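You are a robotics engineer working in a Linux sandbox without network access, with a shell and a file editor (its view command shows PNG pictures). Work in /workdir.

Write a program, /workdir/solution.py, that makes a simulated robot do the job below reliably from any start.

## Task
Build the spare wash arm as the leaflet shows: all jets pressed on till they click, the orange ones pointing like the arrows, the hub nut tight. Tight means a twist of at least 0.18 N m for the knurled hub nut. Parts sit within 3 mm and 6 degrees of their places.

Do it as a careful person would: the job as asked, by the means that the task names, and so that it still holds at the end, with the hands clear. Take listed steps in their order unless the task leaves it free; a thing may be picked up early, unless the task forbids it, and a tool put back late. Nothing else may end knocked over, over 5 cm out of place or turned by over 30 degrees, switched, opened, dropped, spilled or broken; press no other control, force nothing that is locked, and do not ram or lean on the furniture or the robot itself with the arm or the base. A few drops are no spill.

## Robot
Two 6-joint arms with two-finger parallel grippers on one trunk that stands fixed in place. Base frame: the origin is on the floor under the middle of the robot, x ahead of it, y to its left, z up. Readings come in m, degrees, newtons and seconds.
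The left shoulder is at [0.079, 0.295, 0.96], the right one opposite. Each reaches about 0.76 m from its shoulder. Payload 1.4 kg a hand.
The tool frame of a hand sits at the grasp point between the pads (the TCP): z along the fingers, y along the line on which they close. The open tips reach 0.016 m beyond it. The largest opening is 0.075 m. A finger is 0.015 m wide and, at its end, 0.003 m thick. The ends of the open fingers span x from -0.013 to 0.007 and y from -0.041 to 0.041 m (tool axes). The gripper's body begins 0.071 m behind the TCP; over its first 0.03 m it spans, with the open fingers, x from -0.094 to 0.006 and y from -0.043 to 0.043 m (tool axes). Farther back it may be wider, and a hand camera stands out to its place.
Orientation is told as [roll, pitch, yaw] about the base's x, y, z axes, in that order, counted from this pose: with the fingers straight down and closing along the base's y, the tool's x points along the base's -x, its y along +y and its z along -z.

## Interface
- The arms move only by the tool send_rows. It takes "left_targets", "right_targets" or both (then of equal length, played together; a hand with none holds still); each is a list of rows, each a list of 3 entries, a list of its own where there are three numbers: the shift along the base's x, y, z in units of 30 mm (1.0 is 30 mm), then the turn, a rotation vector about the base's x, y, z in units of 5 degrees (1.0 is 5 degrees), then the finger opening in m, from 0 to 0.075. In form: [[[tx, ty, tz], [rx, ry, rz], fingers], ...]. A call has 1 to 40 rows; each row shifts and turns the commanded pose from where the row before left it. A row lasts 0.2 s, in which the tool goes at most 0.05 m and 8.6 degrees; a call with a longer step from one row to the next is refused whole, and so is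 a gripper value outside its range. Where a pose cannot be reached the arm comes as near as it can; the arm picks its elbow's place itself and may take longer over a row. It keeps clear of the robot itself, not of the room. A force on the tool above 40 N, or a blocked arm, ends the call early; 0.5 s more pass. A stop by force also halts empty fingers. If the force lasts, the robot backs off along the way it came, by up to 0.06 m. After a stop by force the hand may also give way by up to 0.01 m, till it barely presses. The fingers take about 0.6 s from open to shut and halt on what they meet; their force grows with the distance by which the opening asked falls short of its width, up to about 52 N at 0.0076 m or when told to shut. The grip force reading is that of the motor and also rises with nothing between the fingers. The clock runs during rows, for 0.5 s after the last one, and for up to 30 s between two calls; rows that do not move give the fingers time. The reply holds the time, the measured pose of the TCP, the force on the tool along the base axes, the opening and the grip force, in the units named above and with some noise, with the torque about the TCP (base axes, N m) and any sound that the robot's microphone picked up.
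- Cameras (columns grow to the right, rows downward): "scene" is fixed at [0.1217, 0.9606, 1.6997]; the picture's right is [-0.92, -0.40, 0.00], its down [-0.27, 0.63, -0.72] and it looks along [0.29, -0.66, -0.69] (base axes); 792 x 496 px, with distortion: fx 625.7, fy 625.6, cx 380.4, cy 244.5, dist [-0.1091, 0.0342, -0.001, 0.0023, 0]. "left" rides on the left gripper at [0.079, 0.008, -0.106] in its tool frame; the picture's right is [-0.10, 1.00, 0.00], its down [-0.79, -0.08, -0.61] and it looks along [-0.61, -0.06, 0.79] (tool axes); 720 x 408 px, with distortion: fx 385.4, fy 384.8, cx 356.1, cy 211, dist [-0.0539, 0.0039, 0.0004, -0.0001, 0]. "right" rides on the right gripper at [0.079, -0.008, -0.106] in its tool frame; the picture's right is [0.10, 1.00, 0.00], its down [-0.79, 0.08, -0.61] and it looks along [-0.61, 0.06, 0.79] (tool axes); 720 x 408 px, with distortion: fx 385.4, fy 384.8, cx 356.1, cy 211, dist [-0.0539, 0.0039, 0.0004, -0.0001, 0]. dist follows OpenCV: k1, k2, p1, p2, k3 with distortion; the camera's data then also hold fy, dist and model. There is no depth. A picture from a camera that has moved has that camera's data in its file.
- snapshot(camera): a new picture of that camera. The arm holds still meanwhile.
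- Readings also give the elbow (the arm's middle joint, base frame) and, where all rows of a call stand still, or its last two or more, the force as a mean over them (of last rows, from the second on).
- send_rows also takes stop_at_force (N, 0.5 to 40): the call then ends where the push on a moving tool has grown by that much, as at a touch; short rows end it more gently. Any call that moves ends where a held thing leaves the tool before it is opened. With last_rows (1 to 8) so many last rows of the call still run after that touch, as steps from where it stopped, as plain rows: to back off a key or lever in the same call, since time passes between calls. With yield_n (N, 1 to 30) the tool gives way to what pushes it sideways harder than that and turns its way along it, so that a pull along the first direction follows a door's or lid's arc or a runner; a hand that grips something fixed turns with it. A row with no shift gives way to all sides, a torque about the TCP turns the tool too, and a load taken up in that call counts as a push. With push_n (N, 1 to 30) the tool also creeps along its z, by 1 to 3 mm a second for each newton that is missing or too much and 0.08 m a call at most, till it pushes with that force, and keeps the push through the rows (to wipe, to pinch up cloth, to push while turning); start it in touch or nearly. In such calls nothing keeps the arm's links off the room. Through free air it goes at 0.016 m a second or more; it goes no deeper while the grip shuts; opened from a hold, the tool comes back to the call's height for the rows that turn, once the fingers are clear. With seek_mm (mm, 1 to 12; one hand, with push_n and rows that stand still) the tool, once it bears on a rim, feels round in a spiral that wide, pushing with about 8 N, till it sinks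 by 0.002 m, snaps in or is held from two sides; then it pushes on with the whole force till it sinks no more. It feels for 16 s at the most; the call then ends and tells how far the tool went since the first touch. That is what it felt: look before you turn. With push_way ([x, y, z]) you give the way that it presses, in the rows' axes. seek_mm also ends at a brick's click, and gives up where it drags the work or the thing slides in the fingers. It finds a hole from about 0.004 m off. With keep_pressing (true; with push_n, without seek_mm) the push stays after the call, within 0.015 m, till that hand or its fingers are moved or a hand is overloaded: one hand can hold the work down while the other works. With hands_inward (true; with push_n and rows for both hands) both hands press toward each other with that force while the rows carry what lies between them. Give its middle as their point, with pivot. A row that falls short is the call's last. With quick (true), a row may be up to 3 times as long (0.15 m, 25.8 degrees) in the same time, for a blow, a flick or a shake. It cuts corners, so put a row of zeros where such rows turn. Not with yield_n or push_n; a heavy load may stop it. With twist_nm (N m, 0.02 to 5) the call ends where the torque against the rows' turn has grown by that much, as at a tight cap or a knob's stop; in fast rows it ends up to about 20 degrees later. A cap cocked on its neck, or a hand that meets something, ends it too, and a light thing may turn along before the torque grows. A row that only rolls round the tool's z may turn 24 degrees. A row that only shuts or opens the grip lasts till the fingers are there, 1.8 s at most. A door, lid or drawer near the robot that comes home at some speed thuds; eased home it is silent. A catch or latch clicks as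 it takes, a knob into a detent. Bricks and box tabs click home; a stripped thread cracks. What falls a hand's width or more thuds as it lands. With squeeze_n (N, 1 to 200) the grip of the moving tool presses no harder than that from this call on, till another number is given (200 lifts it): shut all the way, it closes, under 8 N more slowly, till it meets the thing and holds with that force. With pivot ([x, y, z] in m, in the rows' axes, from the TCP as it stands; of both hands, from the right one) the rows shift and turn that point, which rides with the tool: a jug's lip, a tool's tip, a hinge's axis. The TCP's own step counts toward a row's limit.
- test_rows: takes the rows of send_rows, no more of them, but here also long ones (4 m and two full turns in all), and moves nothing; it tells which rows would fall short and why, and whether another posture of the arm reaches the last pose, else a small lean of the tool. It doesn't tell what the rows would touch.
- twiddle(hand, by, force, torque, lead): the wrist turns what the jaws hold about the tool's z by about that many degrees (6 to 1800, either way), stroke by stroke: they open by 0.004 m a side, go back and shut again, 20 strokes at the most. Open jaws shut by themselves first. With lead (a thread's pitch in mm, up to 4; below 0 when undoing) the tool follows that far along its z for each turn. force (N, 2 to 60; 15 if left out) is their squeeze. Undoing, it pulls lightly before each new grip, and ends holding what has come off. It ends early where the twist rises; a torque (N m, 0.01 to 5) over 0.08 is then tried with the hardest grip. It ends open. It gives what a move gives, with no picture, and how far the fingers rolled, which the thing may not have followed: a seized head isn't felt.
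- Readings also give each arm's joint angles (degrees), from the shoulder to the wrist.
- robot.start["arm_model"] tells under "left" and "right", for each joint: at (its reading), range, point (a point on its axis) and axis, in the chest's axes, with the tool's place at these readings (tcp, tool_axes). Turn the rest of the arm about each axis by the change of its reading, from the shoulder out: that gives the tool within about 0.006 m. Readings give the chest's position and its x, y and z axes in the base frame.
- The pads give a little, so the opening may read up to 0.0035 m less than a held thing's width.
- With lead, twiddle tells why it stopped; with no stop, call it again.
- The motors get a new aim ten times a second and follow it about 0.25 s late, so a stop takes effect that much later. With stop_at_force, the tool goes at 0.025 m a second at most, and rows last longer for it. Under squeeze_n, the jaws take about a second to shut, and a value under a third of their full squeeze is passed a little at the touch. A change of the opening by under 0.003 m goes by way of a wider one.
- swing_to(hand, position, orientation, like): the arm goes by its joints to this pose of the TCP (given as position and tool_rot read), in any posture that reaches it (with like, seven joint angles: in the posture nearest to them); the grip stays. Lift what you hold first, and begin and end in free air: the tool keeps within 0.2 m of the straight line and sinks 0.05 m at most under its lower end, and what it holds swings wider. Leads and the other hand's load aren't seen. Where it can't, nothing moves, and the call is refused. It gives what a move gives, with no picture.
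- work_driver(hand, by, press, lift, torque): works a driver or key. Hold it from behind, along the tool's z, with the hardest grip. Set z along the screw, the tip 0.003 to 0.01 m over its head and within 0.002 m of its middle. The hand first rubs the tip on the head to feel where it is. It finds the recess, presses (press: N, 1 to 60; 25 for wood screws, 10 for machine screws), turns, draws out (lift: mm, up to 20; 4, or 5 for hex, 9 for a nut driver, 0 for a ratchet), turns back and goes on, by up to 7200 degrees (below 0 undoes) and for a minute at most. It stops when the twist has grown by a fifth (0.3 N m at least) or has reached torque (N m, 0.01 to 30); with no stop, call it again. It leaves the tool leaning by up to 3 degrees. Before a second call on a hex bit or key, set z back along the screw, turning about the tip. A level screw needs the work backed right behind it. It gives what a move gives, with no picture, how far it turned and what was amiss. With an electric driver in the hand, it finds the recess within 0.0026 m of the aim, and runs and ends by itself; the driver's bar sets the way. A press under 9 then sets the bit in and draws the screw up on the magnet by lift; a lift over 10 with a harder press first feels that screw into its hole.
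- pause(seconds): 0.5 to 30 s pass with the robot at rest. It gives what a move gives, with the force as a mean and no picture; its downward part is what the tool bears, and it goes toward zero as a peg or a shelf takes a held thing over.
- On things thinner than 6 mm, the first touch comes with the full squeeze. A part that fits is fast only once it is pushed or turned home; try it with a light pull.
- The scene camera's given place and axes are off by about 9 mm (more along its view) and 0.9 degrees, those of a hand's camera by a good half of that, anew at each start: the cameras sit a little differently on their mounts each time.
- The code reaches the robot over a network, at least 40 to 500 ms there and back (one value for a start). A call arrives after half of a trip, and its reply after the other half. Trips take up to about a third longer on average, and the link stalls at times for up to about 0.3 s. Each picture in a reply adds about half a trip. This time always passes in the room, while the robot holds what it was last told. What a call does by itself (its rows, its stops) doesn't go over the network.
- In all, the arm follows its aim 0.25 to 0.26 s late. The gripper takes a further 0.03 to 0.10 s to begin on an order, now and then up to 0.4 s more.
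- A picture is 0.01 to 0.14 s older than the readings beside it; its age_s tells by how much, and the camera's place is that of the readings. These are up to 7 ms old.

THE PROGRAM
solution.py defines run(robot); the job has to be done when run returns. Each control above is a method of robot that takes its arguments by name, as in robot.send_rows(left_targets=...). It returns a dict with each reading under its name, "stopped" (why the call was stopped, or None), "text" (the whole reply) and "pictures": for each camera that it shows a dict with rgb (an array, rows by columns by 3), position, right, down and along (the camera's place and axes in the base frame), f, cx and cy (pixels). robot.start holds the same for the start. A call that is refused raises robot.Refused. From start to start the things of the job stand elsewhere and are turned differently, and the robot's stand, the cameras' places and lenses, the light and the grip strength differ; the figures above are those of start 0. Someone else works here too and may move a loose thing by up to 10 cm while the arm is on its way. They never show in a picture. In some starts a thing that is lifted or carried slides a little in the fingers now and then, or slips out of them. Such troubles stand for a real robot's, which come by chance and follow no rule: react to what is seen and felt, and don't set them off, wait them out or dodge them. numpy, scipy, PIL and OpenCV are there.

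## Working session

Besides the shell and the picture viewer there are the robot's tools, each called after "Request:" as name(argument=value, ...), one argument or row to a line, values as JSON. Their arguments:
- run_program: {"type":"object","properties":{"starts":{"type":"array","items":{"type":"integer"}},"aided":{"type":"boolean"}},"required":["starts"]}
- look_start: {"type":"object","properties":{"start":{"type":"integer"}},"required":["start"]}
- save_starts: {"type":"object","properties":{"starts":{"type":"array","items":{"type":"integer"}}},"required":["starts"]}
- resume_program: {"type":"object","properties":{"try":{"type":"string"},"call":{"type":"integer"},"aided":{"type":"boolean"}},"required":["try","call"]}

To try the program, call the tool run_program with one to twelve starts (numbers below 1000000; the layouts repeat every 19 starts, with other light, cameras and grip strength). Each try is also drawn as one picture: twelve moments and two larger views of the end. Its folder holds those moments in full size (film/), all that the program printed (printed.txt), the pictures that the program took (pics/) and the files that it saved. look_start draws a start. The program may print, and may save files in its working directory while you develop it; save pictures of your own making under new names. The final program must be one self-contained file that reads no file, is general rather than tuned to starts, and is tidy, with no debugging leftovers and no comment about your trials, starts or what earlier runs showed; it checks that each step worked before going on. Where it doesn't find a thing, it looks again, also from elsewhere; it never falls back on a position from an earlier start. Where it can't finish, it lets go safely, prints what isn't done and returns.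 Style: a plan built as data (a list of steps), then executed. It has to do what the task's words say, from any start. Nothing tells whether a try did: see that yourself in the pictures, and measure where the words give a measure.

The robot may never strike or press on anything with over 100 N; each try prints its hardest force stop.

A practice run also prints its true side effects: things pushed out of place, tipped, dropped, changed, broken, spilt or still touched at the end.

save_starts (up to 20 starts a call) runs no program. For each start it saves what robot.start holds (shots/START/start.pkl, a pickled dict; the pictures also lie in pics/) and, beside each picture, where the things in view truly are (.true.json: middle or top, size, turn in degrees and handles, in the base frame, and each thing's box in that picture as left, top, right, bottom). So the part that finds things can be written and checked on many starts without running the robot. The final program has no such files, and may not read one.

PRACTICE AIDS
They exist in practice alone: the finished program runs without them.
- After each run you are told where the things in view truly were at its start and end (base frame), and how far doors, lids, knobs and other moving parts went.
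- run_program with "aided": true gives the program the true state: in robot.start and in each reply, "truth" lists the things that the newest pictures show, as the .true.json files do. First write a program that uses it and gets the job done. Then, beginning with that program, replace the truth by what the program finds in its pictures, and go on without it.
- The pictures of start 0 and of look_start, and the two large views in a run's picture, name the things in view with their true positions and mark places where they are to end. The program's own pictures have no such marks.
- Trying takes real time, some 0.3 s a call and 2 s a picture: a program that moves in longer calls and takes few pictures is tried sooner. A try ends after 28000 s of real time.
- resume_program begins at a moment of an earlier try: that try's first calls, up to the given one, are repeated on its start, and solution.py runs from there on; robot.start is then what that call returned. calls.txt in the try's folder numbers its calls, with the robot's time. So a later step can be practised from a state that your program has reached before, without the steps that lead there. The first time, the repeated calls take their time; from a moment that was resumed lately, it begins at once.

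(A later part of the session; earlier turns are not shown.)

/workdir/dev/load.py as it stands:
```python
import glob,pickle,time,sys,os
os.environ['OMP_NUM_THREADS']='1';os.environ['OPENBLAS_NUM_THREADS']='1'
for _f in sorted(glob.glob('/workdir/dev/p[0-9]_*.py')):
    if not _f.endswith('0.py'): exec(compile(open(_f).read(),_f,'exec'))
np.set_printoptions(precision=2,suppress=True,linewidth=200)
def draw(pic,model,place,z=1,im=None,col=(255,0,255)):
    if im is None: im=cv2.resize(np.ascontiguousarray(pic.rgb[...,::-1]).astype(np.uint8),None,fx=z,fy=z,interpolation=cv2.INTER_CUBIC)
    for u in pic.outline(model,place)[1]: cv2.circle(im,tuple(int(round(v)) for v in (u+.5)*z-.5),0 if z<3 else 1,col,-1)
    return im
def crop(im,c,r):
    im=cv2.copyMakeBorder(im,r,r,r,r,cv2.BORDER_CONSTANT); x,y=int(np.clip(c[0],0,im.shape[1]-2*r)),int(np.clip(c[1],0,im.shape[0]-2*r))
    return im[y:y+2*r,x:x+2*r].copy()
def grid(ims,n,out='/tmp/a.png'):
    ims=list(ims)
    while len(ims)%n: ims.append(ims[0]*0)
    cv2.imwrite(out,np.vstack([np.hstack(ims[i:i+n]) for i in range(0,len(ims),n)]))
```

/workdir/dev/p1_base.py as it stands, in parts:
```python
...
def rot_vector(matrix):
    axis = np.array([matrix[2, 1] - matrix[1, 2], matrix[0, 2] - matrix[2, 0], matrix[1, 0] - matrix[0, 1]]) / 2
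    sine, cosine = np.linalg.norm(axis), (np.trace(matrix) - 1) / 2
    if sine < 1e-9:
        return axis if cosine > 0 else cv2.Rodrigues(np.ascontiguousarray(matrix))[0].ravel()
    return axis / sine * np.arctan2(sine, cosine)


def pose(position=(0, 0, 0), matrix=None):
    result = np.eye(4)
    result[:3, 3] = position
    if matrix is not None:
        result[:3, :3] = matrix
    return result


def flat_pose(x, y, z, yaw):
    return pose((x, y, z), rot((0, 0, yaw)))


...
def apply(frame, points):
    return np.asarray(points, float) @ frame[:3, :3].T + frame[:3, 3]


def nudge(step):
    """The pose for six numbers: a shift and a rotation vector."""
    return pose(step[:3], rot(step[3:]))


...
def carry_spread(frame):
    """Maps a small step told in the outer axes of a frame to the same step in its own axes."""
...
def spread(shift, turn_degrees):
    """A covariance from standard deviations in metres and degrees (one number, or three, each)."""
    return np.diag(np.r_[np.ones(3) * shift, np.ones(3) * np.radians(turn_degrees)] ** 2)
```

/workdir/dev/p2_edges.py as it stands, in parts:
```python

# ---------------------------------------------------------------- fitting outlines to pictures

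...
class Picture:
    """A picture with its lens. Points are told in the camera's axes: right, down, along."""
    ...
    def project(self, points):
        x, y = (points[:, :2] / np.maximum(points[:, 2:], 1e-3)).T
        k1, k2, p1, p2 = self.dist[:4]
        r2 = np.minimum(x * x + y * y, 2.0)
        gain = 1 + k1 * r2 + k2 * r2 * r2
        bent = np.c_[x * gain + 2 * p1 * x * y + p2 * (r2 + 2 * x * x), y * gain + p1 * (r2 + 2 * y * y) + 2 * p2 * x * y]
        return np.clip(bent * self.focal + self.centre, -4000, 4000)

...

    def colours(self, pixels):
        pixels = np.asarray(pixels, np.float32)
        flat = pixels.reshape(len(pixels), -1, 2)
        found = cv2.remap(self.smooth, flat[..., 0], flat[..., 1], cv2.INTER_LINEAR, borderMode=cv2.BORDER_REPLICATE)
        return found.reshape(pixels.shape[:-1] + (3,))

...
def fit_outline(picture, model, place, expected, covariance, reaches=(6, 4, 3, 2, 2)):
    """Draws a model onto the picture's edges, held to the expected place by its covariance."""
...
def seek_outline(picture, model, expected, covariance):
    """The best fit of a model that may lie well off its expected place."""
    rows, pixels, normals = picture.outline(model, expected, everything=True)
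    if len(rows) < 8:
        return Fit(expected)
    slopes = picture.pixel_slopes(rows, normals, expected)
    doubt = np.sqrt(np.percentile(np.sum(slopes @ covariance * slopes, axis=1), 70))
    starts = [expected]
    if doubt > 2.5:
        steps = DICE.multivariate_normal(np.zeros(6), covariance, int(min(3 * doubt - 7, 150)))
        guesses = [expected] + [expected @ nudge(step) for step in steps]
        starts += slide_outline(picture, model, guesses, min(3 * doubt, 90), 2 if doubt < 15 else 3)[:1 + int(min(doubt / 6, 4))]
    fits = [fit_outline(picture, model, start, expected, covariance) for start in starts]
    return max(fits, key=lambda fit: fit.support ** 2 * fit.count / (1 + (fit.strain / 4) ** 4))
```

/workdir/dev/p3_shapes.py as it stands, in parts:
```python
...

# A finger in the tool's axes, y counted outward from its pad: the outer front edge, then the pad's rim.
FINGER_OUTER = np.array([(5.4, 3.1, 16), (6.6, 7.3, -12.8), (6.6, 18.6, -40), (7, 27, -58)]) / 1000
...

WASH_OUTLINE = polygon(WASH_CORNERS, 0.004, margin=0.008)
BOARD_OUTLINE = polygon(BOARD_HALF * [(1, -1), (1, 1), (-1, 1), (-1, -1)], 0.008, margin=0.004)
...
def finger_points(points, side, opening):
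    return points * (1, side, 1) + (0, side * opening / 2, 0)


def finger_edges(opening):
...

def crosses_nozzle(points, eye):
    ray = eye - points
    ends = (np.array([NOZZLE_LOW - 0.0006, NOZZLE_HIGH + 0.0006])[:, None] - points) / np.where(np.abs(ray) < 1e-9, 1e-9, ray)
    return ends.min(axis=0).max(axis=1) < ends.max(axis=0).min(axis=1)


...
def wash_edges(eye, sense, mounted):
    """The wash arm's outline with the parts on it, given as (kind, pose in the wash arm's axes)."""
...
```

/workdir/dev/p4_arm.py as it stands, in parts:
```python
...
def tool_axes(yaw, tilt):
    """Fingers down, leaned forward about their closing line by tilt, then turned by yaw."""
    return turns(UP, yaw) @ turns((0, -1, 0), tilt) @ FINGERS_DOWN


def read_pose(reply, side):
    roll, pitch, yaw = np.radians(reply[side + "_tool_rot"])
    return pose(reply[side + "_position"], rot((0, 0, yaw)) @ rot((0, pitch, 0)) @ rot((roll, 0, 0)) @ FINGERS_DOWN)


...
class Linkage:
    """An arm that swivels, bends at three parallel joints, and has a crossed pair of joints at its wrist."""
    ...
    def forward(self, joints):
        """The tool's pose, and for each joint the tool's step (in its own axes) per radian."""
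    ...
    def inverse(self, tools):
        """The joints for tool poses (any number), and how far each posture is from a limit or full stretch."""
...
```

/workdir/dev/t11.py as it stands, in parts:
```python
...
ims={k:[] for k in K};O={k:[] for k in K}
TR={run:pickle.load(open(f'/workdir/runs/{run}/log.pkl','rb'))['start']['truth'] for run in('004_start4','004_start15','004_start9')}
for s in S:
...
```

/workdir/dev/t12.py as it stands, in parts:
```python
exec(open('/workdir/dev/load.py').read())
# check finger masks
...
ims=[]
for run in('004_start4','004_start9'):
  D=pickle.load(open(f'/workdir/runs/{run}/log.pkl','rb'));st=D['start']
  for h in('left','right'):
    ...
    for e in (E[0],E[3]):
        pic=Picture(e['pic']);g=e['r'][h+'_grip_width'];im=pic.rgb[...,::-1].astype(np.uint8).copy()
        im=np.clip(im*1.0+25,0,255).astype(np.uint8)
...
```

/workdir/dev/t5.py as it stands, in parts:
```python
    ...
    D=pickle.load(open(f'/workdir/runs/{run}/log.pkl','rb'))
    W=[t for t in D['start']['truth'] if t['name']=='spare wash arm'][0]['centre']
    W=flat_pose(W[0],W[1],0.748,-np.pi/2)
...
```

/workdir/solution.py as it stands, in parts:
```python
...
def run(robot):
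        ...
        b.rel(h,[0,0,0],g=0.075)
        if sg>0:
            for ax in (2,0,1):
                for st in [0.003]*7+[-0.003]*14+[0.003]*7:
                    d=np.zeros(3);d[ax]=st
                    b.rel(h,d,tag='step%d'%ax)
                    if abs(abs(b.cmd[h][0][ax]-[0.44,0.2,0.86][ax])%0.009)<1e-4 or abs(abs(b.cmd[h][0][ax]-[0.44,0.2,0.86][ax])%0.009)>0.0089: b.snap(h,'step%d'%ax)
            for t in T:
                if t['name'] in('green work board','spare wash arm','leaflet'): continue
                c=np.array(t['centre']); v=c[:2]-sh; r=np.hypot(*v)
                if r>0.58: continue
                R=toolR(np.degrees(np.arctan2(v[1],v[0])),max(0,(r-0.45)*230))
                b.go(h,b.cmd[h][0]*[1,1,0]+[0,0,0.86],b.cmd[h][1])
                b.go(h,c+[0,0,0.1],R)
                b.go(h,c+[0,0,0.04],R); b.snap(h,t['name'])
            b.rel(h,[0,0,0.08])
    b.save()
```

View /tmp/a.png

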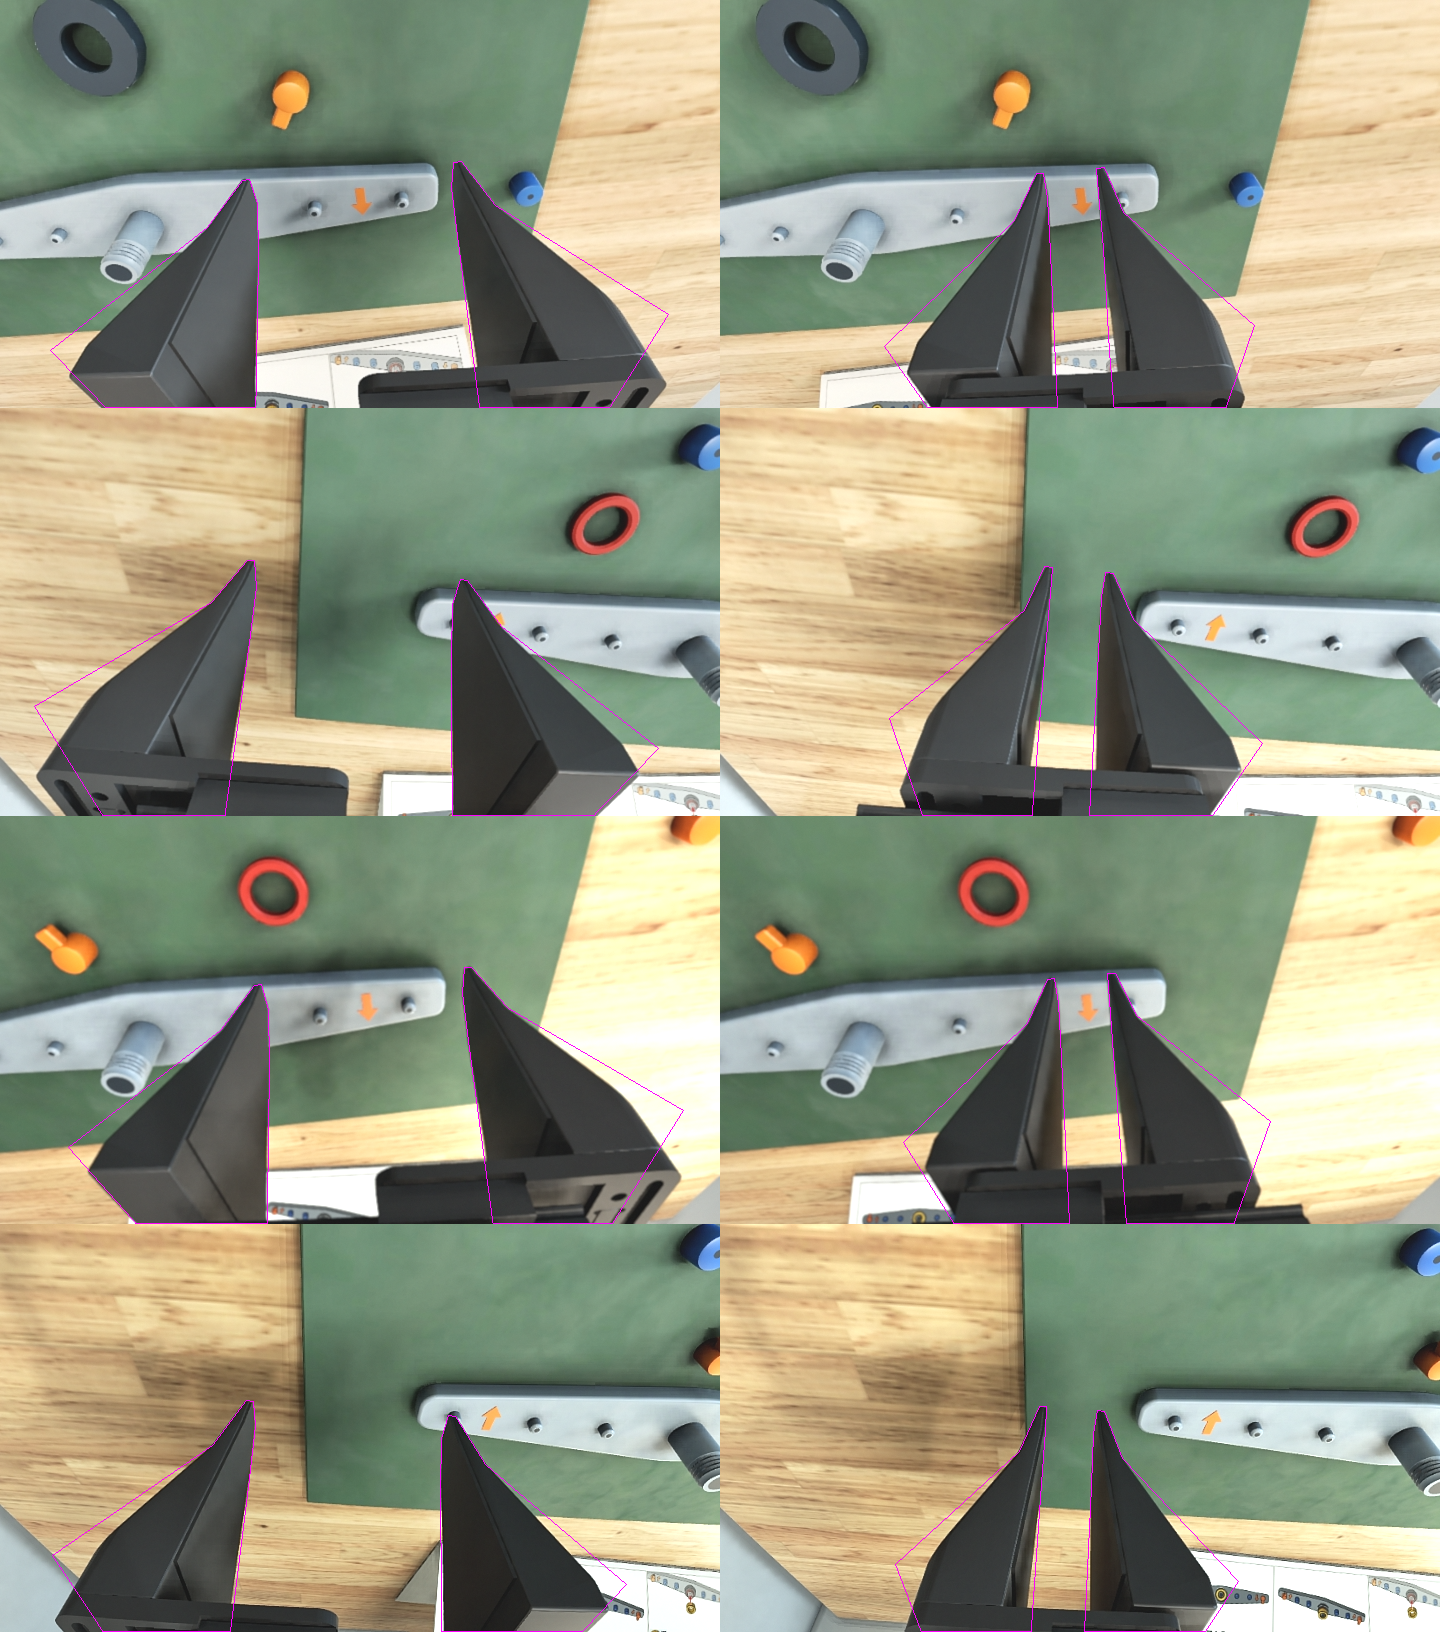

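```bash
cd /workdir/dev; python3 - <<'EOF'
s=open('p3_shapes.py').read()
old=s[s.index('# A finger in the tool'):s.index('WASH_OUTLINE =')]
new='''# A finger in the tool's axes, y counted outward from its pad: its outer front edge, its pad's rim, its back and its root.
FINGER_OUTER = np.array([(5.4, 3.1, 16), (6.6, 7.3, -12.8), (6.6, 18.6, -40), (7, 25, -58)]) / 1000
FINGER_PAD = np.array([(5.4, 0.4, 16), (-6, 0.4, 16), (-20, 0.4, 0), (-37, 0.4, -28), (-58, 0.4, -58)]) / 1000
FINGER_BACK = np.array([(-6, 3.1, 16), (-20, 5.5, 0), (-37, 13, -28), (-58, 25, -58)]) / 1000
FINGER_ROOT = np.array([(x, y, z) for x in (9, -60) for y in (-45, 27) for z in (-59, -75)]) / 1000
TIP, WIDEST = 0.016, 0.075

'''
s=s.replace(old,new)
old='def crosses_nozzle'
new='''def finger_hulls(opening):
    """Groups of points whose hulls cover the fingers."""
    tip = np.vstack([FINGER_OUTER[:2], FINGER_PAD[:3], FINGER_BACK[:2]])
    shank = np.vstack([FINGER_OUTER[1:], FINGER_PAD[2:], FINGER_BACK[1:]])
    return [finger_points(points, side, opening) for side in (-1, 1) for points in (tip, shank, FINGER_ROOT)]


def crosses_nozzle'''
s=s.replace(old,new)
open('p3_shapes.py','w').write(s)
s=open('p2_edges.py').read()
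old='    def colours(self, pixels):'
new='''    def cover(self, points, margin=3):
        """Leaves out what lies behind the hull of these points."""
        hull = cv2.convexHull(np.rint(self.project(points)).astype(np.int32))
        cv2.fillConvexPoly(self.clear, hull, 0)
        cv2.polylines(self.clear, [hull], True, 0, 2 * margin + 1)

    def colours(self, pixels):'''
s=s.replace(old,new)
open('p2_edges.py','w').write(s)
EOF
cat > p5_belief.py <<'EOF'


# ---------------------------------------------------------------- where the hands, the board and the wash arm truly are

class Belief:
    """A Kalman filter over the errors of both arms' readings and the places of the board and the wash arm.

    An arm's numbers: joint offsets, backlash, sag under its weight, joint errors that fade as it moves on,
    and a last small step of the tool.
    """

    SLOTS = {"left": np.arange(0, 27), "right": np.arange(27, 54), "board": np.arange(54, 58), "wash": np.array([58, 59, 56, 60])}
    ARM_DOUBT = np.r_[np.radians([1.8] * 6 + [0.15] * 6 + [0.6] * 3 + [0.1] * 6), [0.001] * 3, np.radians([0.3] * 3)]
    FADING, BACKLASH, PIXEL_TRUST = np.arange(15, 21), np.radians(0.15), 0.1

    def __init__(self, linkages):
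        self.linkages = linkages
        self.mean = np.zeros(61)
        self.covariance = np.diag(np.r_[self.ARM_DOUBT, self.ARM_DOUBT, np.zeros(7)] ** 2)
        self.joints = {side: linkage.rest for side, linkage in linkages.items()}
        self.play = {side: np.zeros(6) for side in linkages}

    def moved(self, side, joints):
        change = joints - self.joints[side]
        self.joints[side], self.play[side] = joints, np.clip(self.play[side] + change / self.BACKLASH, -1, 1)
        kept, slots = np.exp(-np.abs(change).max() / np.radians(10)), self.SLOTS[side][self.FADING]
        self.mean[slots] *= kept
        self.covariance[slots] *= kept
        self.covariance[:, slots] *= kept
        self.covariance[slots, slots] += (1 - kept ** 2) * self.ARM_DOUBT[self.FADING] ** 2

    def joint_errors(self, side, joints, play):
        """The matrix that turns an arm's numbers into its joints' errors."""
        tool, twists = self.linkages[side].forward(joints)
        levers = tool[2, :3] @ twists[:3] / 0.3
        return np.hstack([np.eye(6), np.diag(play), np.diag(levers)[:, 1:4], np.eye(6)])

    def tool(self, side, mean=None):
        """The tool's true pose, and its step for a change of each number."""
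        numbers = (self.mean if mean is None else mean)[self.SLOTS[side]]
        errors = self.joint_errors(side, self.joints[side], self.play[side])
        tool, twists = self.linkages[side].forward(self.joints[side] + errors @ numbers[:21])
        slopes = np.zeros((6, len(self.mean)))
        slopes[:, self.SLOTS[side]] = np.hstack([twists @ errors, np.eye(6)])
        return tool @ nudge(numbers[21:]), slopes

    def readings_for(self, side, tools):
        """The joint readings along a path of true tool poses that starts where the arm stands."""
        numbers, before, play, path = self.mean[self.SLOTS[side]], self.joints[side], self.play[side], []
        for true in self.linkages[side].joints(np.asarray(tools) @ inv(nudge(numbers[21:]))):
            joints = true - self.joint_errors(side, true, play) @ numbers[:21]
            play = np.clip(play + (joints - before) / (2 * self.BACKLASH), -1, 1)
            before = true - self.joint_errors(side, joints, play) @ numbers[:21]
            path.append(before)
        return np.array(path)

    def thing(self, name, mean=None):
        """The pose of the board or the wash arm, and its step for a change of each number."""
        place = flat_pose(*(self.mean if mean is None else mean)[self.SLOTS[name]])
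        slopes = np.zeros((6, len(self.mean)))
        slopes[:3, self.SLOTS[name][:3]], slopes[5, self.SLOTS[name][3]] = place[:3, :3].T, 1
        return place, slopes

    def put(self, name, x, y, yaw):
        self.mean[self.SLOTS[name][[0, 1, 3]]] = x, y, yaw

    def loosen(self, name, shift, turn_degrees, height=0.0):
        slots = self.SLOTS[name]
        self.covariance[slots, slots] += np.array([shift, shift, height, np.radians(turn_degrees)]) ** 2

    def expect(self, side, mount, name, mean=None):
        """Where a hand's camera should see a thing, and that place's step for a change of each number."""
        (tool, tool_slopes), (thing, thing_slopes) = self.tool(side, mean), self.thing(name, mean)
        return inv(tool @ mount) @ thing, thing_slopes - carry_spread(inv(tool) @ thing) @ tool_slopes

    def learn(self, side, mount, name, fit):
        information, mean = self.PIXEL_TRUST * fit.information, self.mean
        for _ in range(3):
            place, slopes = self.expect(side, mount, name, mean)
            gain = self.covariance @ slopes.T @ np.linalg.inv(np.eye(6) + information @ slopes @ self.covariance @ slopes.T)
            mean = self.mean + gain @ (information @ (gap(place, fit.place) + slopes @ (mean - self.mean)) + self.PIXEL_TRUST * fit.tug)
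        covariance = self.covariance - gain @ information @ slopes @ self.covariance
        self.mean, self.covariance = mean, (covariance + covariance.T) / 2
EOF
cat > t13.py <<'EOF'
exec(open('/workdir/dev/load.py').read())
import copy
def fingers(pic,M,g=0.075):
    exp=inv(M);A=carry_spread(exp);return seek_outline(pic,lambda e:finger_edges(g),exp,A@spread(0.005,0.35)@A.T)
REC={}
for run in('004_start4','004_start15','004_start9'):
    D=pickle.load(open(f'/workdir/runs/{run}/log.pkl','rb'));st=D['start']
    L={h:Linkage(st,h) for h in('left','right')};B=Belief(L);told={};mount={}
    for h in L:
        pic=Picture(st['pictures'][h]);told[h]=inv(read_pose(st,h))@pic.told
        f=fingers(pic,told[h]);mount[h]=inv(f.place);print(h,round(f.support,2),mount[h][:3,3]*1e3)
    T={t['name']:t for t in st['truth']}
    B.put('board',*(np.array(T['green work board']['centre'][:2])+0.02),-np.pi/2+0.05);B.mean[56]=0.75;B.loosen('board',0.03,4,0.015)
    B.put('wash',*(np.array(T['spare wash arm']['centre'][:2])-0.01),-np.pi/2);B.loosen('wash',0.03,4)
    rec=[]
    for e in D['log']:
        h=e['h']
        if e['kind']=='move': B.moved(h,L[h].joints(read_pose(e['r'],h)));rec.append(('m',h,B.joints[h]));continue
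        t=time.time()
        pic=Picture(e['pic']);B.moved(h,L[h].joints(pic.told@inv(told[h])));rec.append(('m',h,B.joints[h]))
        for hull in finger_hulls(e['r'][h+'_grip_width']): pic.cover(apply(inv(mount[h]),hull))
        out=[]
        for name,model in(('board',board_edges),('wash',lambda e:wash_edges(e,1,[]))):
            exp,S=B.expect(h,mount[h],name)
            f=seek_outline(pic,model,exp,S@B.covariance@S.T+spread(0.0003,0.05))
            out+=[name,round(f.support,2),f.count,round(f.strain,1)]
            if f.support>0.5 and f.count>25: B.learn(h,mount[h],name,f);rec.append(('f',h,name,f,e['tag']))
        if run=='004_start4' and e['tag']=='cal': print(h,e['tag'],*out,round(time.time()-t,2),B.mean[54:]*1e3)
    print(run,B.mean[54:]*1e3,T['green work board']['centre'],T['spare wash arm']['centre'])
    for h in L: print(h,np.degrees(B.mean[B.SLOTS[h]][:21]),B.mean[B.SLOTS[h]][21:24]*1e3,np.degrees(B.mean[B.SLOTS[h]][24:]))
    REC[run]=dict(rec=[r if r[0]=='m' else r[:3]+(tuple(r[3]),r[4]) for r in rec],mount=mount,st={k:v for k,v in st.items() if k!='pictures'})
pickle.dump(REC,open('/tmp/REC.pkl','wb'))
EOF
python3 t13.py
```

```text
left 0.86 [  79.3     9.62 -105.49]
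right 0.84 [  77.06   -7.88 -106.53]
left cal board 0.87 59 2.0 wash 0.62 201 1.9 2.48 [  494.18    45.85   734.36 -1565.31   519.88    55.78 -1550.19]
left cal board 0.8 67 1.3 wash 0.57 315 3.0 0.55 [  495.67    38.53   735.69 -1538.93   521.25    51.97 -1528.74]
left cal board 0.91 60 1.7 wash 0.51 301 4.6 0.36 [  497.35    36.79   726.84 -1541.63   522.19    50.61 -1530.78]
left cal board 0.48 86 1.7 wash 0.67 312 5.1 0.28 [  498.35    40.38   721.62 -1533.65   523.43    50.66 -1520.46]
left cal board 0.5 69 2.7 wash 0.31 186 0.5 0.55 [  498.35    40.38   721.62 -1533.65   523.43    50.66 -1520.46]
left cal board 0.56 83 2.5 wash 0.38 195 3.3 0.14 [  494.21    42.2    725.95 -1539.44   519.9     52.34 -1526.78]
left cal board 0.68 67 0.6 wash 0.55 308 3.5 0.23 [  495.12    40.18   722.84 -1538.51   520.81    51.45 -1526.36]
left cal board 0.99 73 3.3 wash 0.26 251 4.8 0.17 [  492.01    46.45   727.2  -1568.7    517.76    55.8  -1555.19]
left cal board 0.72 81 2.5 wash 0.58 269 4.0 0.13 [  489.67    47.12   735.33 -1583.67   516.38    54.03 -1569.35]
left cal board 0.66 74 2.0 wash 0.52 283 3.8 0.12 [  486.75    44.73   737.32 -1594.82   513.53    50.26 -1579.93]
left cal board 0.45 54 2.7 wash 0.52 297 4.9 0.12 [  488.37    46.66   736.2  -1590.69   515.45    51.59 -1574.88]
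left cal board 0.6 93 1.4 wash 0.6 249 5.4 0.13 [  486.79    49.22   735.58 -1593.92   513.73    51.07 -1577.52]
left cal board 0.56 73 2.6 wash 0.27 263 2.5 0.15 [  485.14    49.39   736.55 -1594.55   512.42    51.49 -1578.59]
left cal board 0.43 78 2.2 wash 0.56 187 2.5 0.39 [  485.49    50.14   736.36 -1598.71   512.61    52.08 -1582.36]
left cal board 0.99 65 1.5 wash 0.64 208 1.2 0.14 [  485.22    50.6    737.08 -1598.91   512.37    52.93 -1582.51]
left cal board 0.56 75 2.0 wash 0.33 226 1.0 0.16 [  484.3     51.53   737.78 -1598.7    511.42    53.79 -1582.55]
right cal board 0.9 79 1.6 wash 0.78 300 3.6 1.03 [  491.62    47.49   729.44 -1562.95   520.38    57.66 -1553.53]
right cal board 0.78 86 2.2 wash 0.85 323 4.6 0.37 [  489.94    46.79   729.73 -1564.92   519.15    56.37 -1555.69]
right cal board 0.79 70 2.4 wash 0.87 248 4.3 0.3 [  489.26    47.55   730.24 -1567.07   518.57    55.82 -1557.77]
right cal board 0.86 70 1.3 wash 0.79 169 3.4 0.1 [  489.81    49.25   731.1  -1563.34   519.22    57.52 -1554.39]
right cal board 0.87 67 4.0 wash 0.83 257 2.0 0.13 [  488.43    48.02   732.7  -1565.24   518.12    56.35 -1556.49]
right cal board 0.86 63 2.0 wash 0.88 246 2.5 0.13 [  488.48    48.57   732.95 -1564.86   518.21    56.71 -1556.44]
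right cal board 0.74 95 1.8 wash 0.83 217 3.9 0.12 [  488.53    48.97   733.47 -1562.48   518.4     57.43 -1554.96]
right cal board 0.91 59 1.3 wash 0.84 188 2.4 0.12 [  488.53    49.16   733.45 -1561.93   518.44    57.61 -1554.65]
right cal board 0.8 75 2.7 wash 0.9 223 3.5 0.18 [  488.06    49.55   733.28 -1562.83   518.15    57.39 -1555.48]
right cal board 0.89 65 2.6 wash 0.83 270 2.9 0.16 [  487.38    49.41   735.26 -1563.4    517.59    57.2  -1556.45]
right cal board 0.6 76 2.9 wash 0.93 280 4.1 0.13 [  486.41    50.07   735.1  -1564.5    516.87    56.31 -1557.23]
right cal board 0.78 137 3.7 wash 0.91 186 6.0 0.13 [  484.4     51.02   735.42 -1566.29   515.61    55.31 -1558.96]
right cal board 0.86 71 2.2 wash 0.91 294 3.0 0.21 [  483.99    51.17   735.63 -1567.23   515.3     55.1  -1560.24]
right cal board 0.74 58 3.6 wash 0.88 207 2.3 0.21 [  484.66    52.23   735.17 -1564.34   515.98    56.19 -1557.37]
right cal board 0.74 65 2.7 wash 0.88 199 2.6 0.16 [  484.21    52.28   735.07 -1565.47   515.7     55.96 -1558.43]
right cal board 0.89 74 1.7 wash 0.91 242 2.5 0.16 [  483.99    52.24   735.38 -1565.84   515.52    55.88 -1559.11]
004_start4 [  482.65    52.28   734.57 -1564.4    514.75    55.08 -1557.51] [0.48, 0.05, 0.744] [0.515, 0.05, 0.778]
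left [-0.27 -1.04  1.47  1.49  1.07 -0.12 -0.11 -0.02  0.12 -0.09  0.13 -0.04 -0.58 -0.24 -1.04  0.    0.    0.    0.   -0.    0.  ] [ 1.98  4.03 -1.94] [-0.14  0.79 -0.28]
right [ 0.27  2.   -1.6   0.52  1.09 -0.1  -0.24 -0.09  0.   -0.   -0.12 -0.06 -0.32 -0.69  0.08  0.05 -0.14 -0.04  0.   -0.18  0.08] [0.31 0.04 2.02] [ 0.07 -0.19 -0.01]
left 0.79 [ 69.62   7.64 -98.16]
right 0.96 [  81.84   -6.51 -108.79]
004_start15 [  474.37     2.09   746.65 -1564.74   510.5      2.45 -1564.55] [0.48, 0.0, 0.744] [0.515, 0.0, 0.778]
left [-0.04 -0.93  1.19  0.25  0.41 -0.99 -0.17 -0.04  0.01  0.   -0.04 -0.05 -0.44  0.11 -0.39 -0.    0.    0.    0.    0.    0.  ] [ 1.11 -0.04 -0.14] [ 0.14 -0.34  0.03]
right [ 1.58 -0.52  0.78 -0.6   3.04 -1.07 -0.14 -0.05 -0.03 -0.04 -0.13 -0.14 -0.17  0.01 -0.03 -0.   -0.09  0.02 -0.   -0.23  0.12] [ 1.15  0.14 -0.23] [-0.01 -0.54 -0.04]
left 0.91 [  77.01    5.76 -108.39]
right 0.88 [  88.19   -6.06 -106.99]
004_start9 [  480.95    58.63   745.65 -1551.9    517.27    59.92 -1552.27] [0.48, 0.05, 0.744] [0.515, 0.05, 0.778]
left [-0.25 -0.74  0.93 -0.33  2.72  0.09 -0.16 -0.04 -0.    0.   -0.11 -0.04 -0.39  0.18 -0.64 -0.    0.   -0.   -0.    0.   -0.  ] [ 0.54 -0.36 -0.25] [ 0.   -0.21  0.02]
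right [ 1.61 -0.36 -0.09 -2.18  1.64  1.69 -0.17 -0.04 -0.04 -0.03 -0.06 -0.04 -0.47 -0.   -0.15  0.01 -0.04  0.01  0.   -0.11  0.05] [ 0.81 -0.33 -0.45] [ 0.08 -0.25  0.07]
```

```bash
cd /workdir/dev; sed -e "s/^        if run=='004_start4' and e.*/        if len(ims)<4: ims.append(draw(pic,model,f.place,im=draw(pic,board_edges,fb.place,col=(0,255,255))))\n        else: grid(ims,2);sys.exit()/" -e "s/^REC={}/REC={};ims=[]/" -e "s/^            out+=/            if name=='board': fb=f\n            out+=/" t13.py > /tmp/t.py; python3 /tmp/t.py
```

```text
left 0.86 [  79.3     9.62 -105.49]
right 0.84 [  77.06   -7.88 -106.53]
```

View /tmp/a.png

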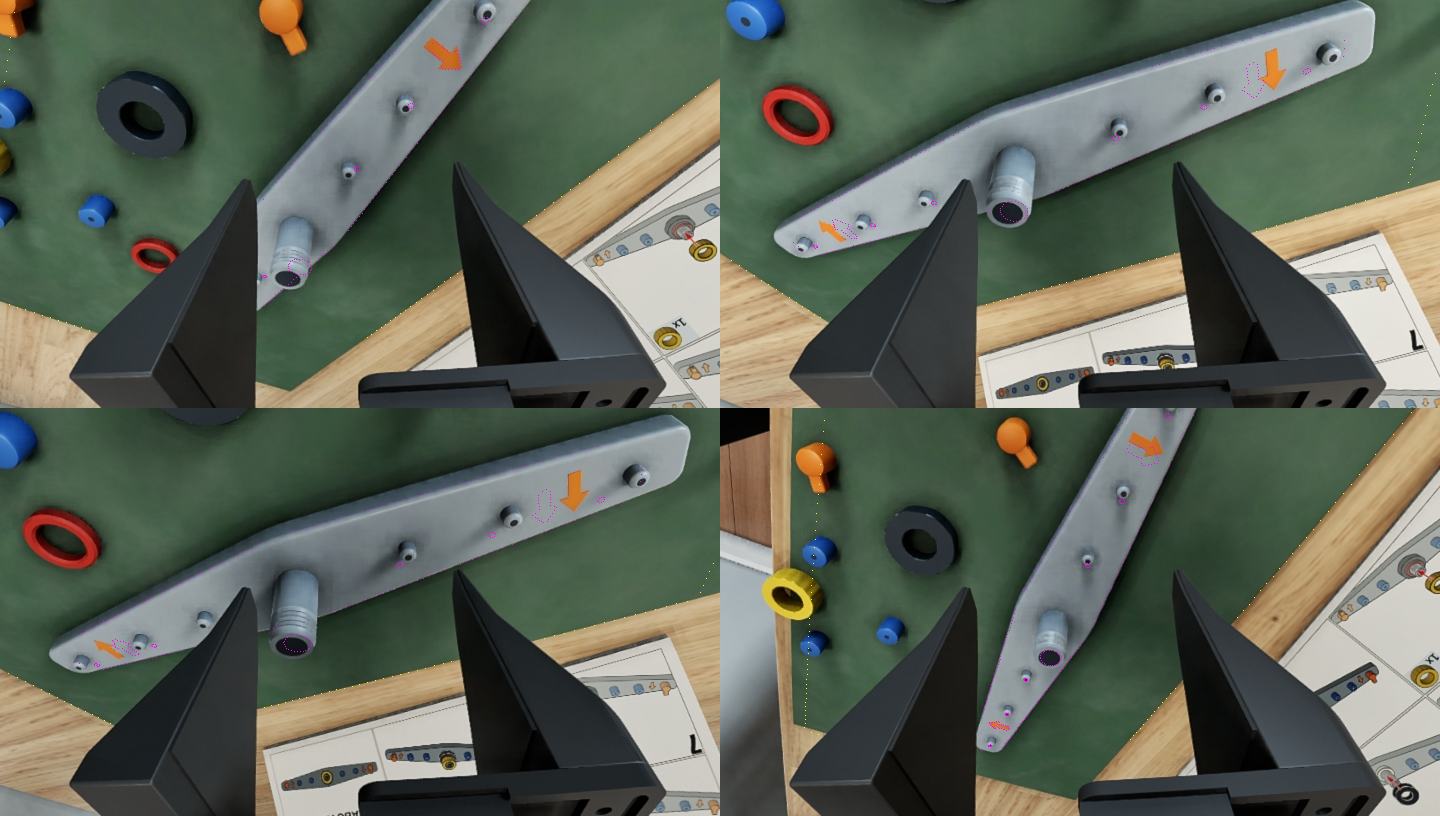

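```bash
cd /workdir/dev; python3 - <<'EOF'
s=open('p2_edges.py').read()
s=s.replace("""    fits = [fit_outline(picture, model, start, expected, covariance) for start in starts]
""","""    reaches = [reach for reach in (16, 12, 9) if reach < 1.5 * doubt] + [6, 4, 3, 2, 2]
    fits = [fit_outline(picture, model, start, expected, covariance, reaches) for start in starts]
""")
open('p2_edges.py','w').write(s)
s=open('t13.py').read()
s=s.replace("for e in D['log']:","for e in [dict(kind='pic',h=h,pic=st['pictures'][h],r=st,tag='cal') for h in L]+D['log']:").replace("f.support>0.5","f.support>0.7")
open('t13.py','w').write(s)
EOF
python3 t13.py
```

```text
left 0.86 [  79.3     9.62 -105.48]
right 0.84 [  77.05   -7.88 -106.52]
left cal board 0.96 157 1.5 wash 0.97 249 1.3 1.57 [  477.79    52.53   742.96 -1549.82   513.18    53.2  -1549.61]
right cal board 0.94 130 0.9 wash 0.96 250 1.2 0.71 [  475.49    51.91   743.9  -1558.48   510.87    52.29 -1558.16]
left cal board 1.0 46 0.9 wash 0.98 185 1.6 0.22 [  472.18    54.15   745.69 -1552.07   507.46    54.73 -1550.86]
left cal board 1.0 54 0.9 wash 0.98 312 1.1 0.22 [  472.39    55.01   746.19 -1554.93   507.62    55.32 -1554.3 ]
left cal board 0.99 54 0.5 wash 0.97 313 1.1 0.18 [  472.39    54.89   747.36 -1555.77   507.66    55.06 -1555.37]
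left cal board 0.92 84 1.2 wash 0.98 299 1.5 0.13 [  471.98    56.21   747.09 -1554.56   507.18    56.36 -1555.05]
left cal board 0.98 63 1.3 wash 0.97 186 1.7 0.26 [  471.38    55.67   746.78 -1555.76   506.67    56.16 -1556.33]
left cal board 0.99 52 1.1 wash 0.98 179 1.6 0.12 [  471.14    56.     746.9  -1555.94   506.48    56.46 -1556.86]
left cal board 0.99 57 0.6 wash 0.98 307 0.8 0.21 [  471.13    55.73   746.88 -1556.56   506.46    56.24 -1557.25]
left cal board 0.99 68 1.7 wash 0.93 256 1.9 0.12 [  471.08    56.44   747.69 -1559.55   506.44    56.73 -1560.09]
left cal board 0.98 76 0.8 wash 0.98 278 2.0 0.1 [  471.12    56.19   747.75 -1559.92   506.49    56.51 -1560.46]
left cal board 0.97 70 0.8 wash 0.98 292 1.4 0.12 [  470.98    56.02   747.78 -1560.28   506.35    56.43 -1560.73]
left cal board 0.93 55 1.5 wash 0.97 298 1.9 0.11 [  470.81    56.73   747.16 -1559.81   506.21    57.05 -1560.11]
left cal board 0.92 91 1.8 wash 0.98 240 1.4 0.12 [  470.62    56.44   748.03 -1559.56   505.95    56.75 -1560.19]
left cal board 0.85 65 1.0 wash 0.96 253 1.8 0.1 [  470.4     56.55   748.24 -1559.42   505.77    56.85 -1560.2 ]
left cal board 0.93 70 1.6 wash 0.97 186 1.5 0.23 [  470.38    56.29   748.28 -1559.33   505.77    56.66 -1560.16]
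left cal board 1.0 62 1.2 wash 0.98 184 1.5 0.1 [  470.01    56.45   748.69 -1559.87   505.44    56.8  -1560.65]
left cal board 0.92 71 1.0 wash 0.95 222 1.1 0.13 [  469.75    56.34   748.92 -1559.94   505.2     56.77 -1560.75]
right cal board 0.89 76 0.6 wash 0.86 300 2.1 0.24 [  466.48    53.61   750.67 -1565.18   502.26    54.21 -1565.32]
right cal board 0.99 83 1.5 wash 0.91 324 1.3 0.32 [  466.73    53.93   750.48 -1564.     502.52    54.57 -1564.17]
right cal board 0.99 69 1.2 wash 0.96 251 1.3 0.37 [  466.52    53.57   750.34 -1564.74   502.32    54.17 -1564.91]
right cal board 0.94 71 1.6 wash 0.97 170 1.5 0.13 [  466.85    54.14   750.48 -1563.31   502.65    54.79 -1563.47]
right cal board 0.92 69 1.6 wash 0.89 262 1.9 0.13 [  466.9     54.23   750.46 -1563.04   502.71    54.9  -1563.15]
right cal board 0.97 62 0.7 wash 0.97 247 1.6 0.12 [  466.97    54.3    750.28 -1562.87   502.77    54.96 -1562.98]
right cal board 0.91 98 1.4 wash 0.95 219 1.8 0.15 [  467.16    54.65   750.56 -1562.13   502.95    55.35 -1562.23]
right cal board 0.93 59 0.9 wash 0.98 187 1.7 0.13 [  467.24    54.78   750.62 -1561.85   503.02    55.48 -1561.93]
right cal board 0.99 75 1.0 wash 0.94 224 1.4 0.2 [  467.3     54.92   750.59 -1561.6    503.09    55.62 -1561.66]
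right cal board 0.96 64 1.1 wash 0.91 270 1.4 0.19 [  467.39    54.98   750.35 -1561.26   503.18    55.7  -1561.32]
right cal board 0.96 74 0.7 wash 0.95 280 1.4 0.19 [  467.33    54.86   750.27 -1561.48   503.13    55.56 -1561.53]
right cal board 0.91 136 1.8 wash 0.95 187 0.7 0.11 [  467.38    54.88   750.12 -1561.38   503.17    55.57 -1561.43]
right cal board 0.99 72 1.2 wash 0.96 296 0.9 0.16 [  467.43    54.91   750.1  -1561.3    503.21    55.59 -1561.36]
right cal board 0.98 58 4.3 wash 0.97 207 2.2 0.2 [  468.16    56.08   749.61 -1558.34   503.96    56.86 -1558.34]
right cal board 0.99 65 0.9 wash 0.97 199 1.8 0.15 [  468.04    55.96   749.64 -1558.79   503.85    56.72 -1558.77]
right cal board 0.93 75 1.3 wash 0.95 243 1.6 0.15 [  468.      55.92   749.72 -1558.97   503.81    56.67 -1558.92]
004_start4 [  467.81    55.57   749.68 -1558.88   503.66    56.36 -1558.86] [0.48, 0.05, 0.744] [0.515, 0.05, 0.778]
left [-0.72 -0.75  0.52  3.06  0.37 -0.71 -0.17 -0.07  0.01 -0.03 -0.03 -0.01 -0.39 -0.1  -0.41 -0.   -0.   -0.   -0.    0.    0.  ] [0.49 0.05 0.28] [ 0.07 -0.4   0.02]
right [ 0.83 -0.13 -0.5   2.6   0.67  0.35 -0.2  -0.04  0.07  0.03 -0.09 -0.02 -0.48  0.09 -0.41  0.03 -0.05 -0.03 -0.04 -0.11  0.06] [-0.28 -0.37 -0.5 ] [-0.05 -0.13  0.04]
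left 0.79 [ 69.63   7.66 -98.15]
right 0.96 [  81.84   -6.49 -108.78]
004_start15 [  474.36     1.64   747.67 -1564.26   510.32     2.05 -1564.1 ] [0.48, 0.0, 0.744] [0.515, 0.0, 0.778]
left [ 0.01 -1.2   1.21  0.38  0.39 -0.91 -0.17 -0.04 -0.   -0.01 -0.04 -0.05 -0.52  0.21 -0.44 -0.    0.    0.    0.    0.   -0.  ] [ 1.18 -0.11  0.17] [ 0.08 -0.3   0.03]
right [ 1.51 -1.27  0.91 -0.54  2.98 -1.16 -0.14 -0.05 -0.03 -0.05 -0.11 -0.14 -0.53  0.04 -0.09 -0.02 -0.04  0.03 -0.01 -0.19  0.12] [ 1.24  0.31 -0.09] [ 0.   -0.52 -0.05]
left 0.91 [  76.98    5.71 -108.41]
right 0.89 [  88.19   -6.06 -106.99]
004_start9 [  480.96    58.44   747.89 -1554.36   516.98    59.59 -1554.58] [0.48, 0.05, 0.744] [0.515, 0.05, 0.778]
left [-0.21 -1.27  0.87 -0.03  2.72 -0.02 -0.16 -0.04 -0.   -0.   -0.1  -0.04 -0.61  0.27 -0.7  -0.    0.   -0.   -0.    0.   -0.  ] [ 0.56 -0.43 -0.29] [ 0.02 -0.2   0.03]
right [ 1.63 -0.77  0.14 -1.98  1.68  1.82 -0.17 -0.04 -0.05 -0.02 -0.07 -0.04 -0.51  0.14 -0.05  0.   -0.08 -0.    0.   -0.12  0.05] [ 0.84 -0.3  -0.29] [ 0.12 -0.26  0.07]
```

```bash
cd /workdir/dev; cat > t14.py <<'EOF'
exec(open('/workdir/dev/load.py').read())
REC=pickle.load(open('/tmp/REC.pkl','rb'))
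def trial(doubt=None,trust=0.1,mean0=None,show=False):
    if doubt is not None: Belief.ARM_DOUBT=doubt
    Belief.PIXEL_TRUST=trust
    E={'early':[],'late':[],'step':[]};fin=[]
    for run,R in REC.items():
        st=R['st'];L={h:Linkage(st,h) for h in('left','right')};B=Belief(L);mount=R['mount']
        if mean0 is not None: B.mean[:27]=B.mean[27:54]=mean0
        T={t['name']:t for t in st['truth']}
        B.put('board',*(np.array(T['green work board']['centre'][:2])+0.02),-np.pi/2+0.05);B.mean[56]=0.75;B.loosen('board',0.03,4,0.015)
        B.put('wash',*(np.array(T['spare wash arm']['centre'][:2])-0.01),-np.pi/2);B.loosen('wash',0.03,4)
        n={'left':0,'right':0};pend=None
        for r in R['rec']:
            if r[0]=='m':
                if pend is not None:
                    h,before,tag=pend; after=inv(B.tool(h)[0])@B.thing('wash')[0]; g=gap(np.eye(4),after@inv(before))
                    n[h]+=1
                    if n[h]>3: E['step' if tag.startswith('step') else 'early' if n[h]<9 else 'late'].append(np.r_[g[:3]*1e3,np.degrees(g[3:])])
                    pend=None
                B.moved(r[1],r[2]);continue
            _,h,name,f,tag=r
            if pend is None and tag!='fing': pend=(h,inv(B.tool(h)[0])@B.thing('wash')[0],tag)
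            B.learn(h,mount[h],name,Fit(*f))
        fin.append((B.mean[54:57]-np.array(T['green work board']['centre'])-[0,0,0.004])*1e3)
    print(*[f"{k} {np.sqrt(np.mean(np.square(v),0))}" for k,v in E.items()],np.array(fin).ravel())
mk=lambda o=1.8,b=0.15,s=0.6,f=0.1,t=0.001,r=0.3: np.r_[np.radians([o]*6+[b]*6+[s]*3+[f]*6),[t]*3,np.radians([r]*3)]
trial(mk())
trial(mk(b=0.001))
trial(mk(f=0.05));trial(mk(f=0.02));trial(mk(f=0.2))
trial(mk(),0.3);trial(mk(),0.03)
trial(mk(t=0.003,r=0.6));trial(mk(t=0.0003,r=0.1));trial(mk(s=2));trial(mk(s=0.1))
m=np.zeros(27);m[6:12]=np.radians([-.17,-.04,0,0,-.08,-.04]);m[12:15]=np.radians([-.5,0,-.4])
trial(mk(b=0.05,s=0.4,f=0.06),mean0=m)
trial(mk(b=0.05,s=0.4,f=0.04),0.2,mean0=m)
for bl in(0.08,0.3): Belief.BACKLASH=np.radians(bl);trial(mk(b=0.05,s=0.4,f=0.06),mean0=m)
EOF
python3 t14.py
```

```text
early [1.01 0.77 0.68 0.15 0.1  0.12] late [0.63 0.6  0.65 0.11 0.11 0.08] step [0.17 0.14 0.15 0.02 0.04 0.02] [-12.19   5.57   1.68  -5.64   1.64  -0.33   0.96   8.44  -0.11]
early [1.11 1.05 0.72 0.13 0.1  0.15] late [0.75 1.04 0.72 0.12 0.11 0.13] step [0.2  0.46 0.19 0.03 0.04 0.07] [-13.37   7.07   2.68  -6.74   1.48   0.86   0.11   9.23   0.76]
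early [1.01 0.75 0.58 0.15 0.09 0.1 ] late [0.59 0.51 0.52 0.09 0.09 0.06] step [0.15 0.1  0.13 0.01 0.03 0.02] [-12.51   6.2    2.33  -6.23   1.76   0.12   0.25   8.36   1.1 ]
early [1.01 0.74 0.55 0.15 0.1  0.08] late [0.53 0.43 0.34 0.06 0.06 0.04] step [0.11 0.05 0.09 0.01 0.02 0.01] [-13.05   6.16   2.85  -6.44   1.89   1.18  -0.72   8.15   2.48]
early [1.04 0.82 0.84 0.16 0.11 0.15] late [0.67 0.72 0.77 0.13 0.12 0.1 ] step [0.19 0.18 0.17 0.02 0.04 0.03] [-11.94   4.68   0.91  -4.93   1.37  -0.61   1.34   8.51  -0.72]
early [1.07 0.87 0.75 0.16 0.12 0.15] late [0.66 0.64 0.74 0.12 0.12 0.1 ] step [0.19 0.16 0.18 0.02 0.04 0.03] [-12.24   4.87   1.77  -5.63   1.12  -0.41   0.83   8.29   0.02]
early [0.94 0.69 0.61 0.13 0.08 0.1 ] late [0.58 0.55 0.54 0.09 0.09 0.06] step [0.15 0.11 0.12 0.01 0.03 0.02] [-12.22   6.03   1.17  -5.51   2.11  -0.68   0.87   8.61  -0.12]
early [1.24 0.97 0.71 0.15 0.12 0.12] late [0.66 0.58 0.64 0.11 0.11 0.08] step [0.17 0.14 0.15 0.02 0.04 0.02] [-12.14   5.84   1.73  -5.85   1.54  -1.17   0.82   8.29   0.12]
early [0.94 0.7  0.73 0.15 0.08 0.12] late [0.63 0.63 0.69 0.11 0.11 0.08] step [0.17 0.15 0.15 0.02 0.04 0.02] [-12.04   5.22   2.18  -4.7    2.18   0.88   1.31   8.82  -0.19]
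early [0.99 0.78 0.65 0.14 0.09 0.12] late [0.62 0.61 0.65 0.11 0.11 0.08] step [0.17 0.14 0.15 0.02 0.04 0.02] [-12.41   5.44   2.47  -5.94   1.44   0.55   0.53   8.45   1.27]
early [1.14 0.7  0.8  0.15 0.12 0.12] late [0.74 0.59 0.71 0.11 0.13 0.08] step [0.19 0.15 0.14 0.02 0.04 0.02] [-11.62   5.61   0.6   -4.88   2.    -2.08   1.64   8.41  -2.04]
early [0.64 0.67 0.47 0.09 0.05 0.09] late [0.59 0.53 0.53 0.09 0.09 0.06] step [0.15 0.11 0.12 0.01 0.03 0.02] [-12.41   6.08   2.25  -6.19   1.67  -0.11   0.5    8.38   0.68]
early [0.74 0.76 0.5  0.1  0.06 0.09] late [0.6  0.52 0.52 0.09 0.09 0.06] step [0.15 0.1  0.12 0.01 0.03 0.02] [-12.54   6.16   2.73  -6.48   1.5    0.29   0.21   8.32   1.35]
early [0.74 0.63 0.47 0.1  0.06 0.09] late [0.62 0.56 0.54 0.09 0.09 0.07] step [0.19 0.23 0.13 0.02 0.04 0.04] [-13.     6.57   2.25  -6.49   2.1    0.31  -0.01   9.19   1.27]
early [0.57 0.69 0.49 0.09 0.05 0.08] late [0.58 0.53 0.54 0.09 0.09 0.06] step [0.14 0.17 0.13 0.02 0.03 0.02] [-12.19   5.82   2.38  -5.99   1.22  -0.12   0.77   8.03   0.27]
```

```bash
cd /workdir/dev; python3 - <<'EOF'
s=open('p5_belief.py').read()
s=s.replace("""    ARM_DOUBT = np.r_[np.radians([1.8] * 6 + [0.15] * 6 + [0.6] * 3 + [0.1] * 6), [0.001] * 3, np.radians([0.3] * 3)]
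    FADING, BACKLASH, PIXEL_TRUST = np.arange(15, 21), np.radians(0.15), 0.1
""","""    ARM_GUESS = np.radians([0] * 6 + [-0.17, -0.04, 0, 0, -0.08, -0.04] + [-0.5, 0, -0.4] + [0] * 12)
    ARM_DOUBT = np.r_[np.radians([1.8] * 6 + [0.07] * 6 + [0.4] * 3 + [0.07] * 6), [0.001] * 3, np.radians([0.3] * 3)]
    FADING, BACKLASH, PIXEL_TRUST = np.arange(15, 21), np.radians(0.17), 0.1
""").replace("self.mean = np.zeros(61)","self.mean = np.r_[self.ARM_GUESS, self.ARM_GUESS, np.zeros(7)]")
open('p5_belief.py','w').write(s)
EOF
cat > /workdir/solution.py <<'EOF'
exec(open('/workdir/dev/load.py').read())
SLACK=np.radians([0.35, 0.9, 0.65, 0.55, 0.4, 0.5])
def run(robot):
    LOG=[]
    rng=np.random.default_rng(1)
    for side,sg in(('left',1),('right',-1)):
        L=Linkage(robot.start,side); S=dict(aim=read_pose(robot.start,side)); S['q']=L.joints(S['aim'])
        def send(qs,tag,**info):
            rows=[];a0=L.joints(S['aim'])
            for q in qs:
                T=L.forward(q)[0]
                rows.append([((T[:3,3]-S['aim'][:3,3])/0.03).tolist(),(np.degrees(rot_vector(T[:3,:3]@S['aim'][:3,:3].T))/5).tolist(),0.075]);S['aim']=T
            r=robot.send_rows(**{side+'_targets':rows})
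            q=L.joints(read_pose(r,side))
            LOG.append(dict(side=side,tag=tag,a0=a0,a=qs[-1],q0=S['q'],q=q,qr=np.radians(r[side+'_joint angles']),n=len(qs),F=r[side+'_ft_force'],stopped=r['stopped'],**info));S['q']=q
            if r['stopped']: print(r['text'])
        def ramp(a,b,n,hold=1): return [a+(b-a)*k/n for k in range(1,n+1)]+[b]*hold
        for k in range(4):
            while True:
                T=pose((rng.uniform(.42,.56),sg*rng.uniform(.05,.35),0.88),tool_axes(np.radians(rng.uniform(-40,40)),np.radians(rng.uniform(0,25))))
                q,room=L.inverse(T)
                if room>0.1: break
            send(ramp(L.joints(S['aim']),q,14),'go')
            for rep in range(3):
              for n in (1,3,8):
                for size in (0.15,0.5,2.0):
                    s=rng.choice([-1,1],6); d=np.radians(size)*s*rng.uniform(.7,1.3,6)
                    q0=S['q']; send(ramp(q0+SLACK*s,q0+d+SLACK*s,n),'step',size=size,d=d)
            send(ramp(L.joints(S['aim']),q,4),'go')
            for rep in range(2):
                send([L.joints(S['aim'])]*5,'wait')
        send(ramp(L.joints(S['aim']),L.joints(pose((0.27,sg*0.36,1.0),tool_axes(0,0))),14),'go')
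    pickle.dump(LOG,open('log.pkl','wb'))
EOF
```

```text
(no output)
```

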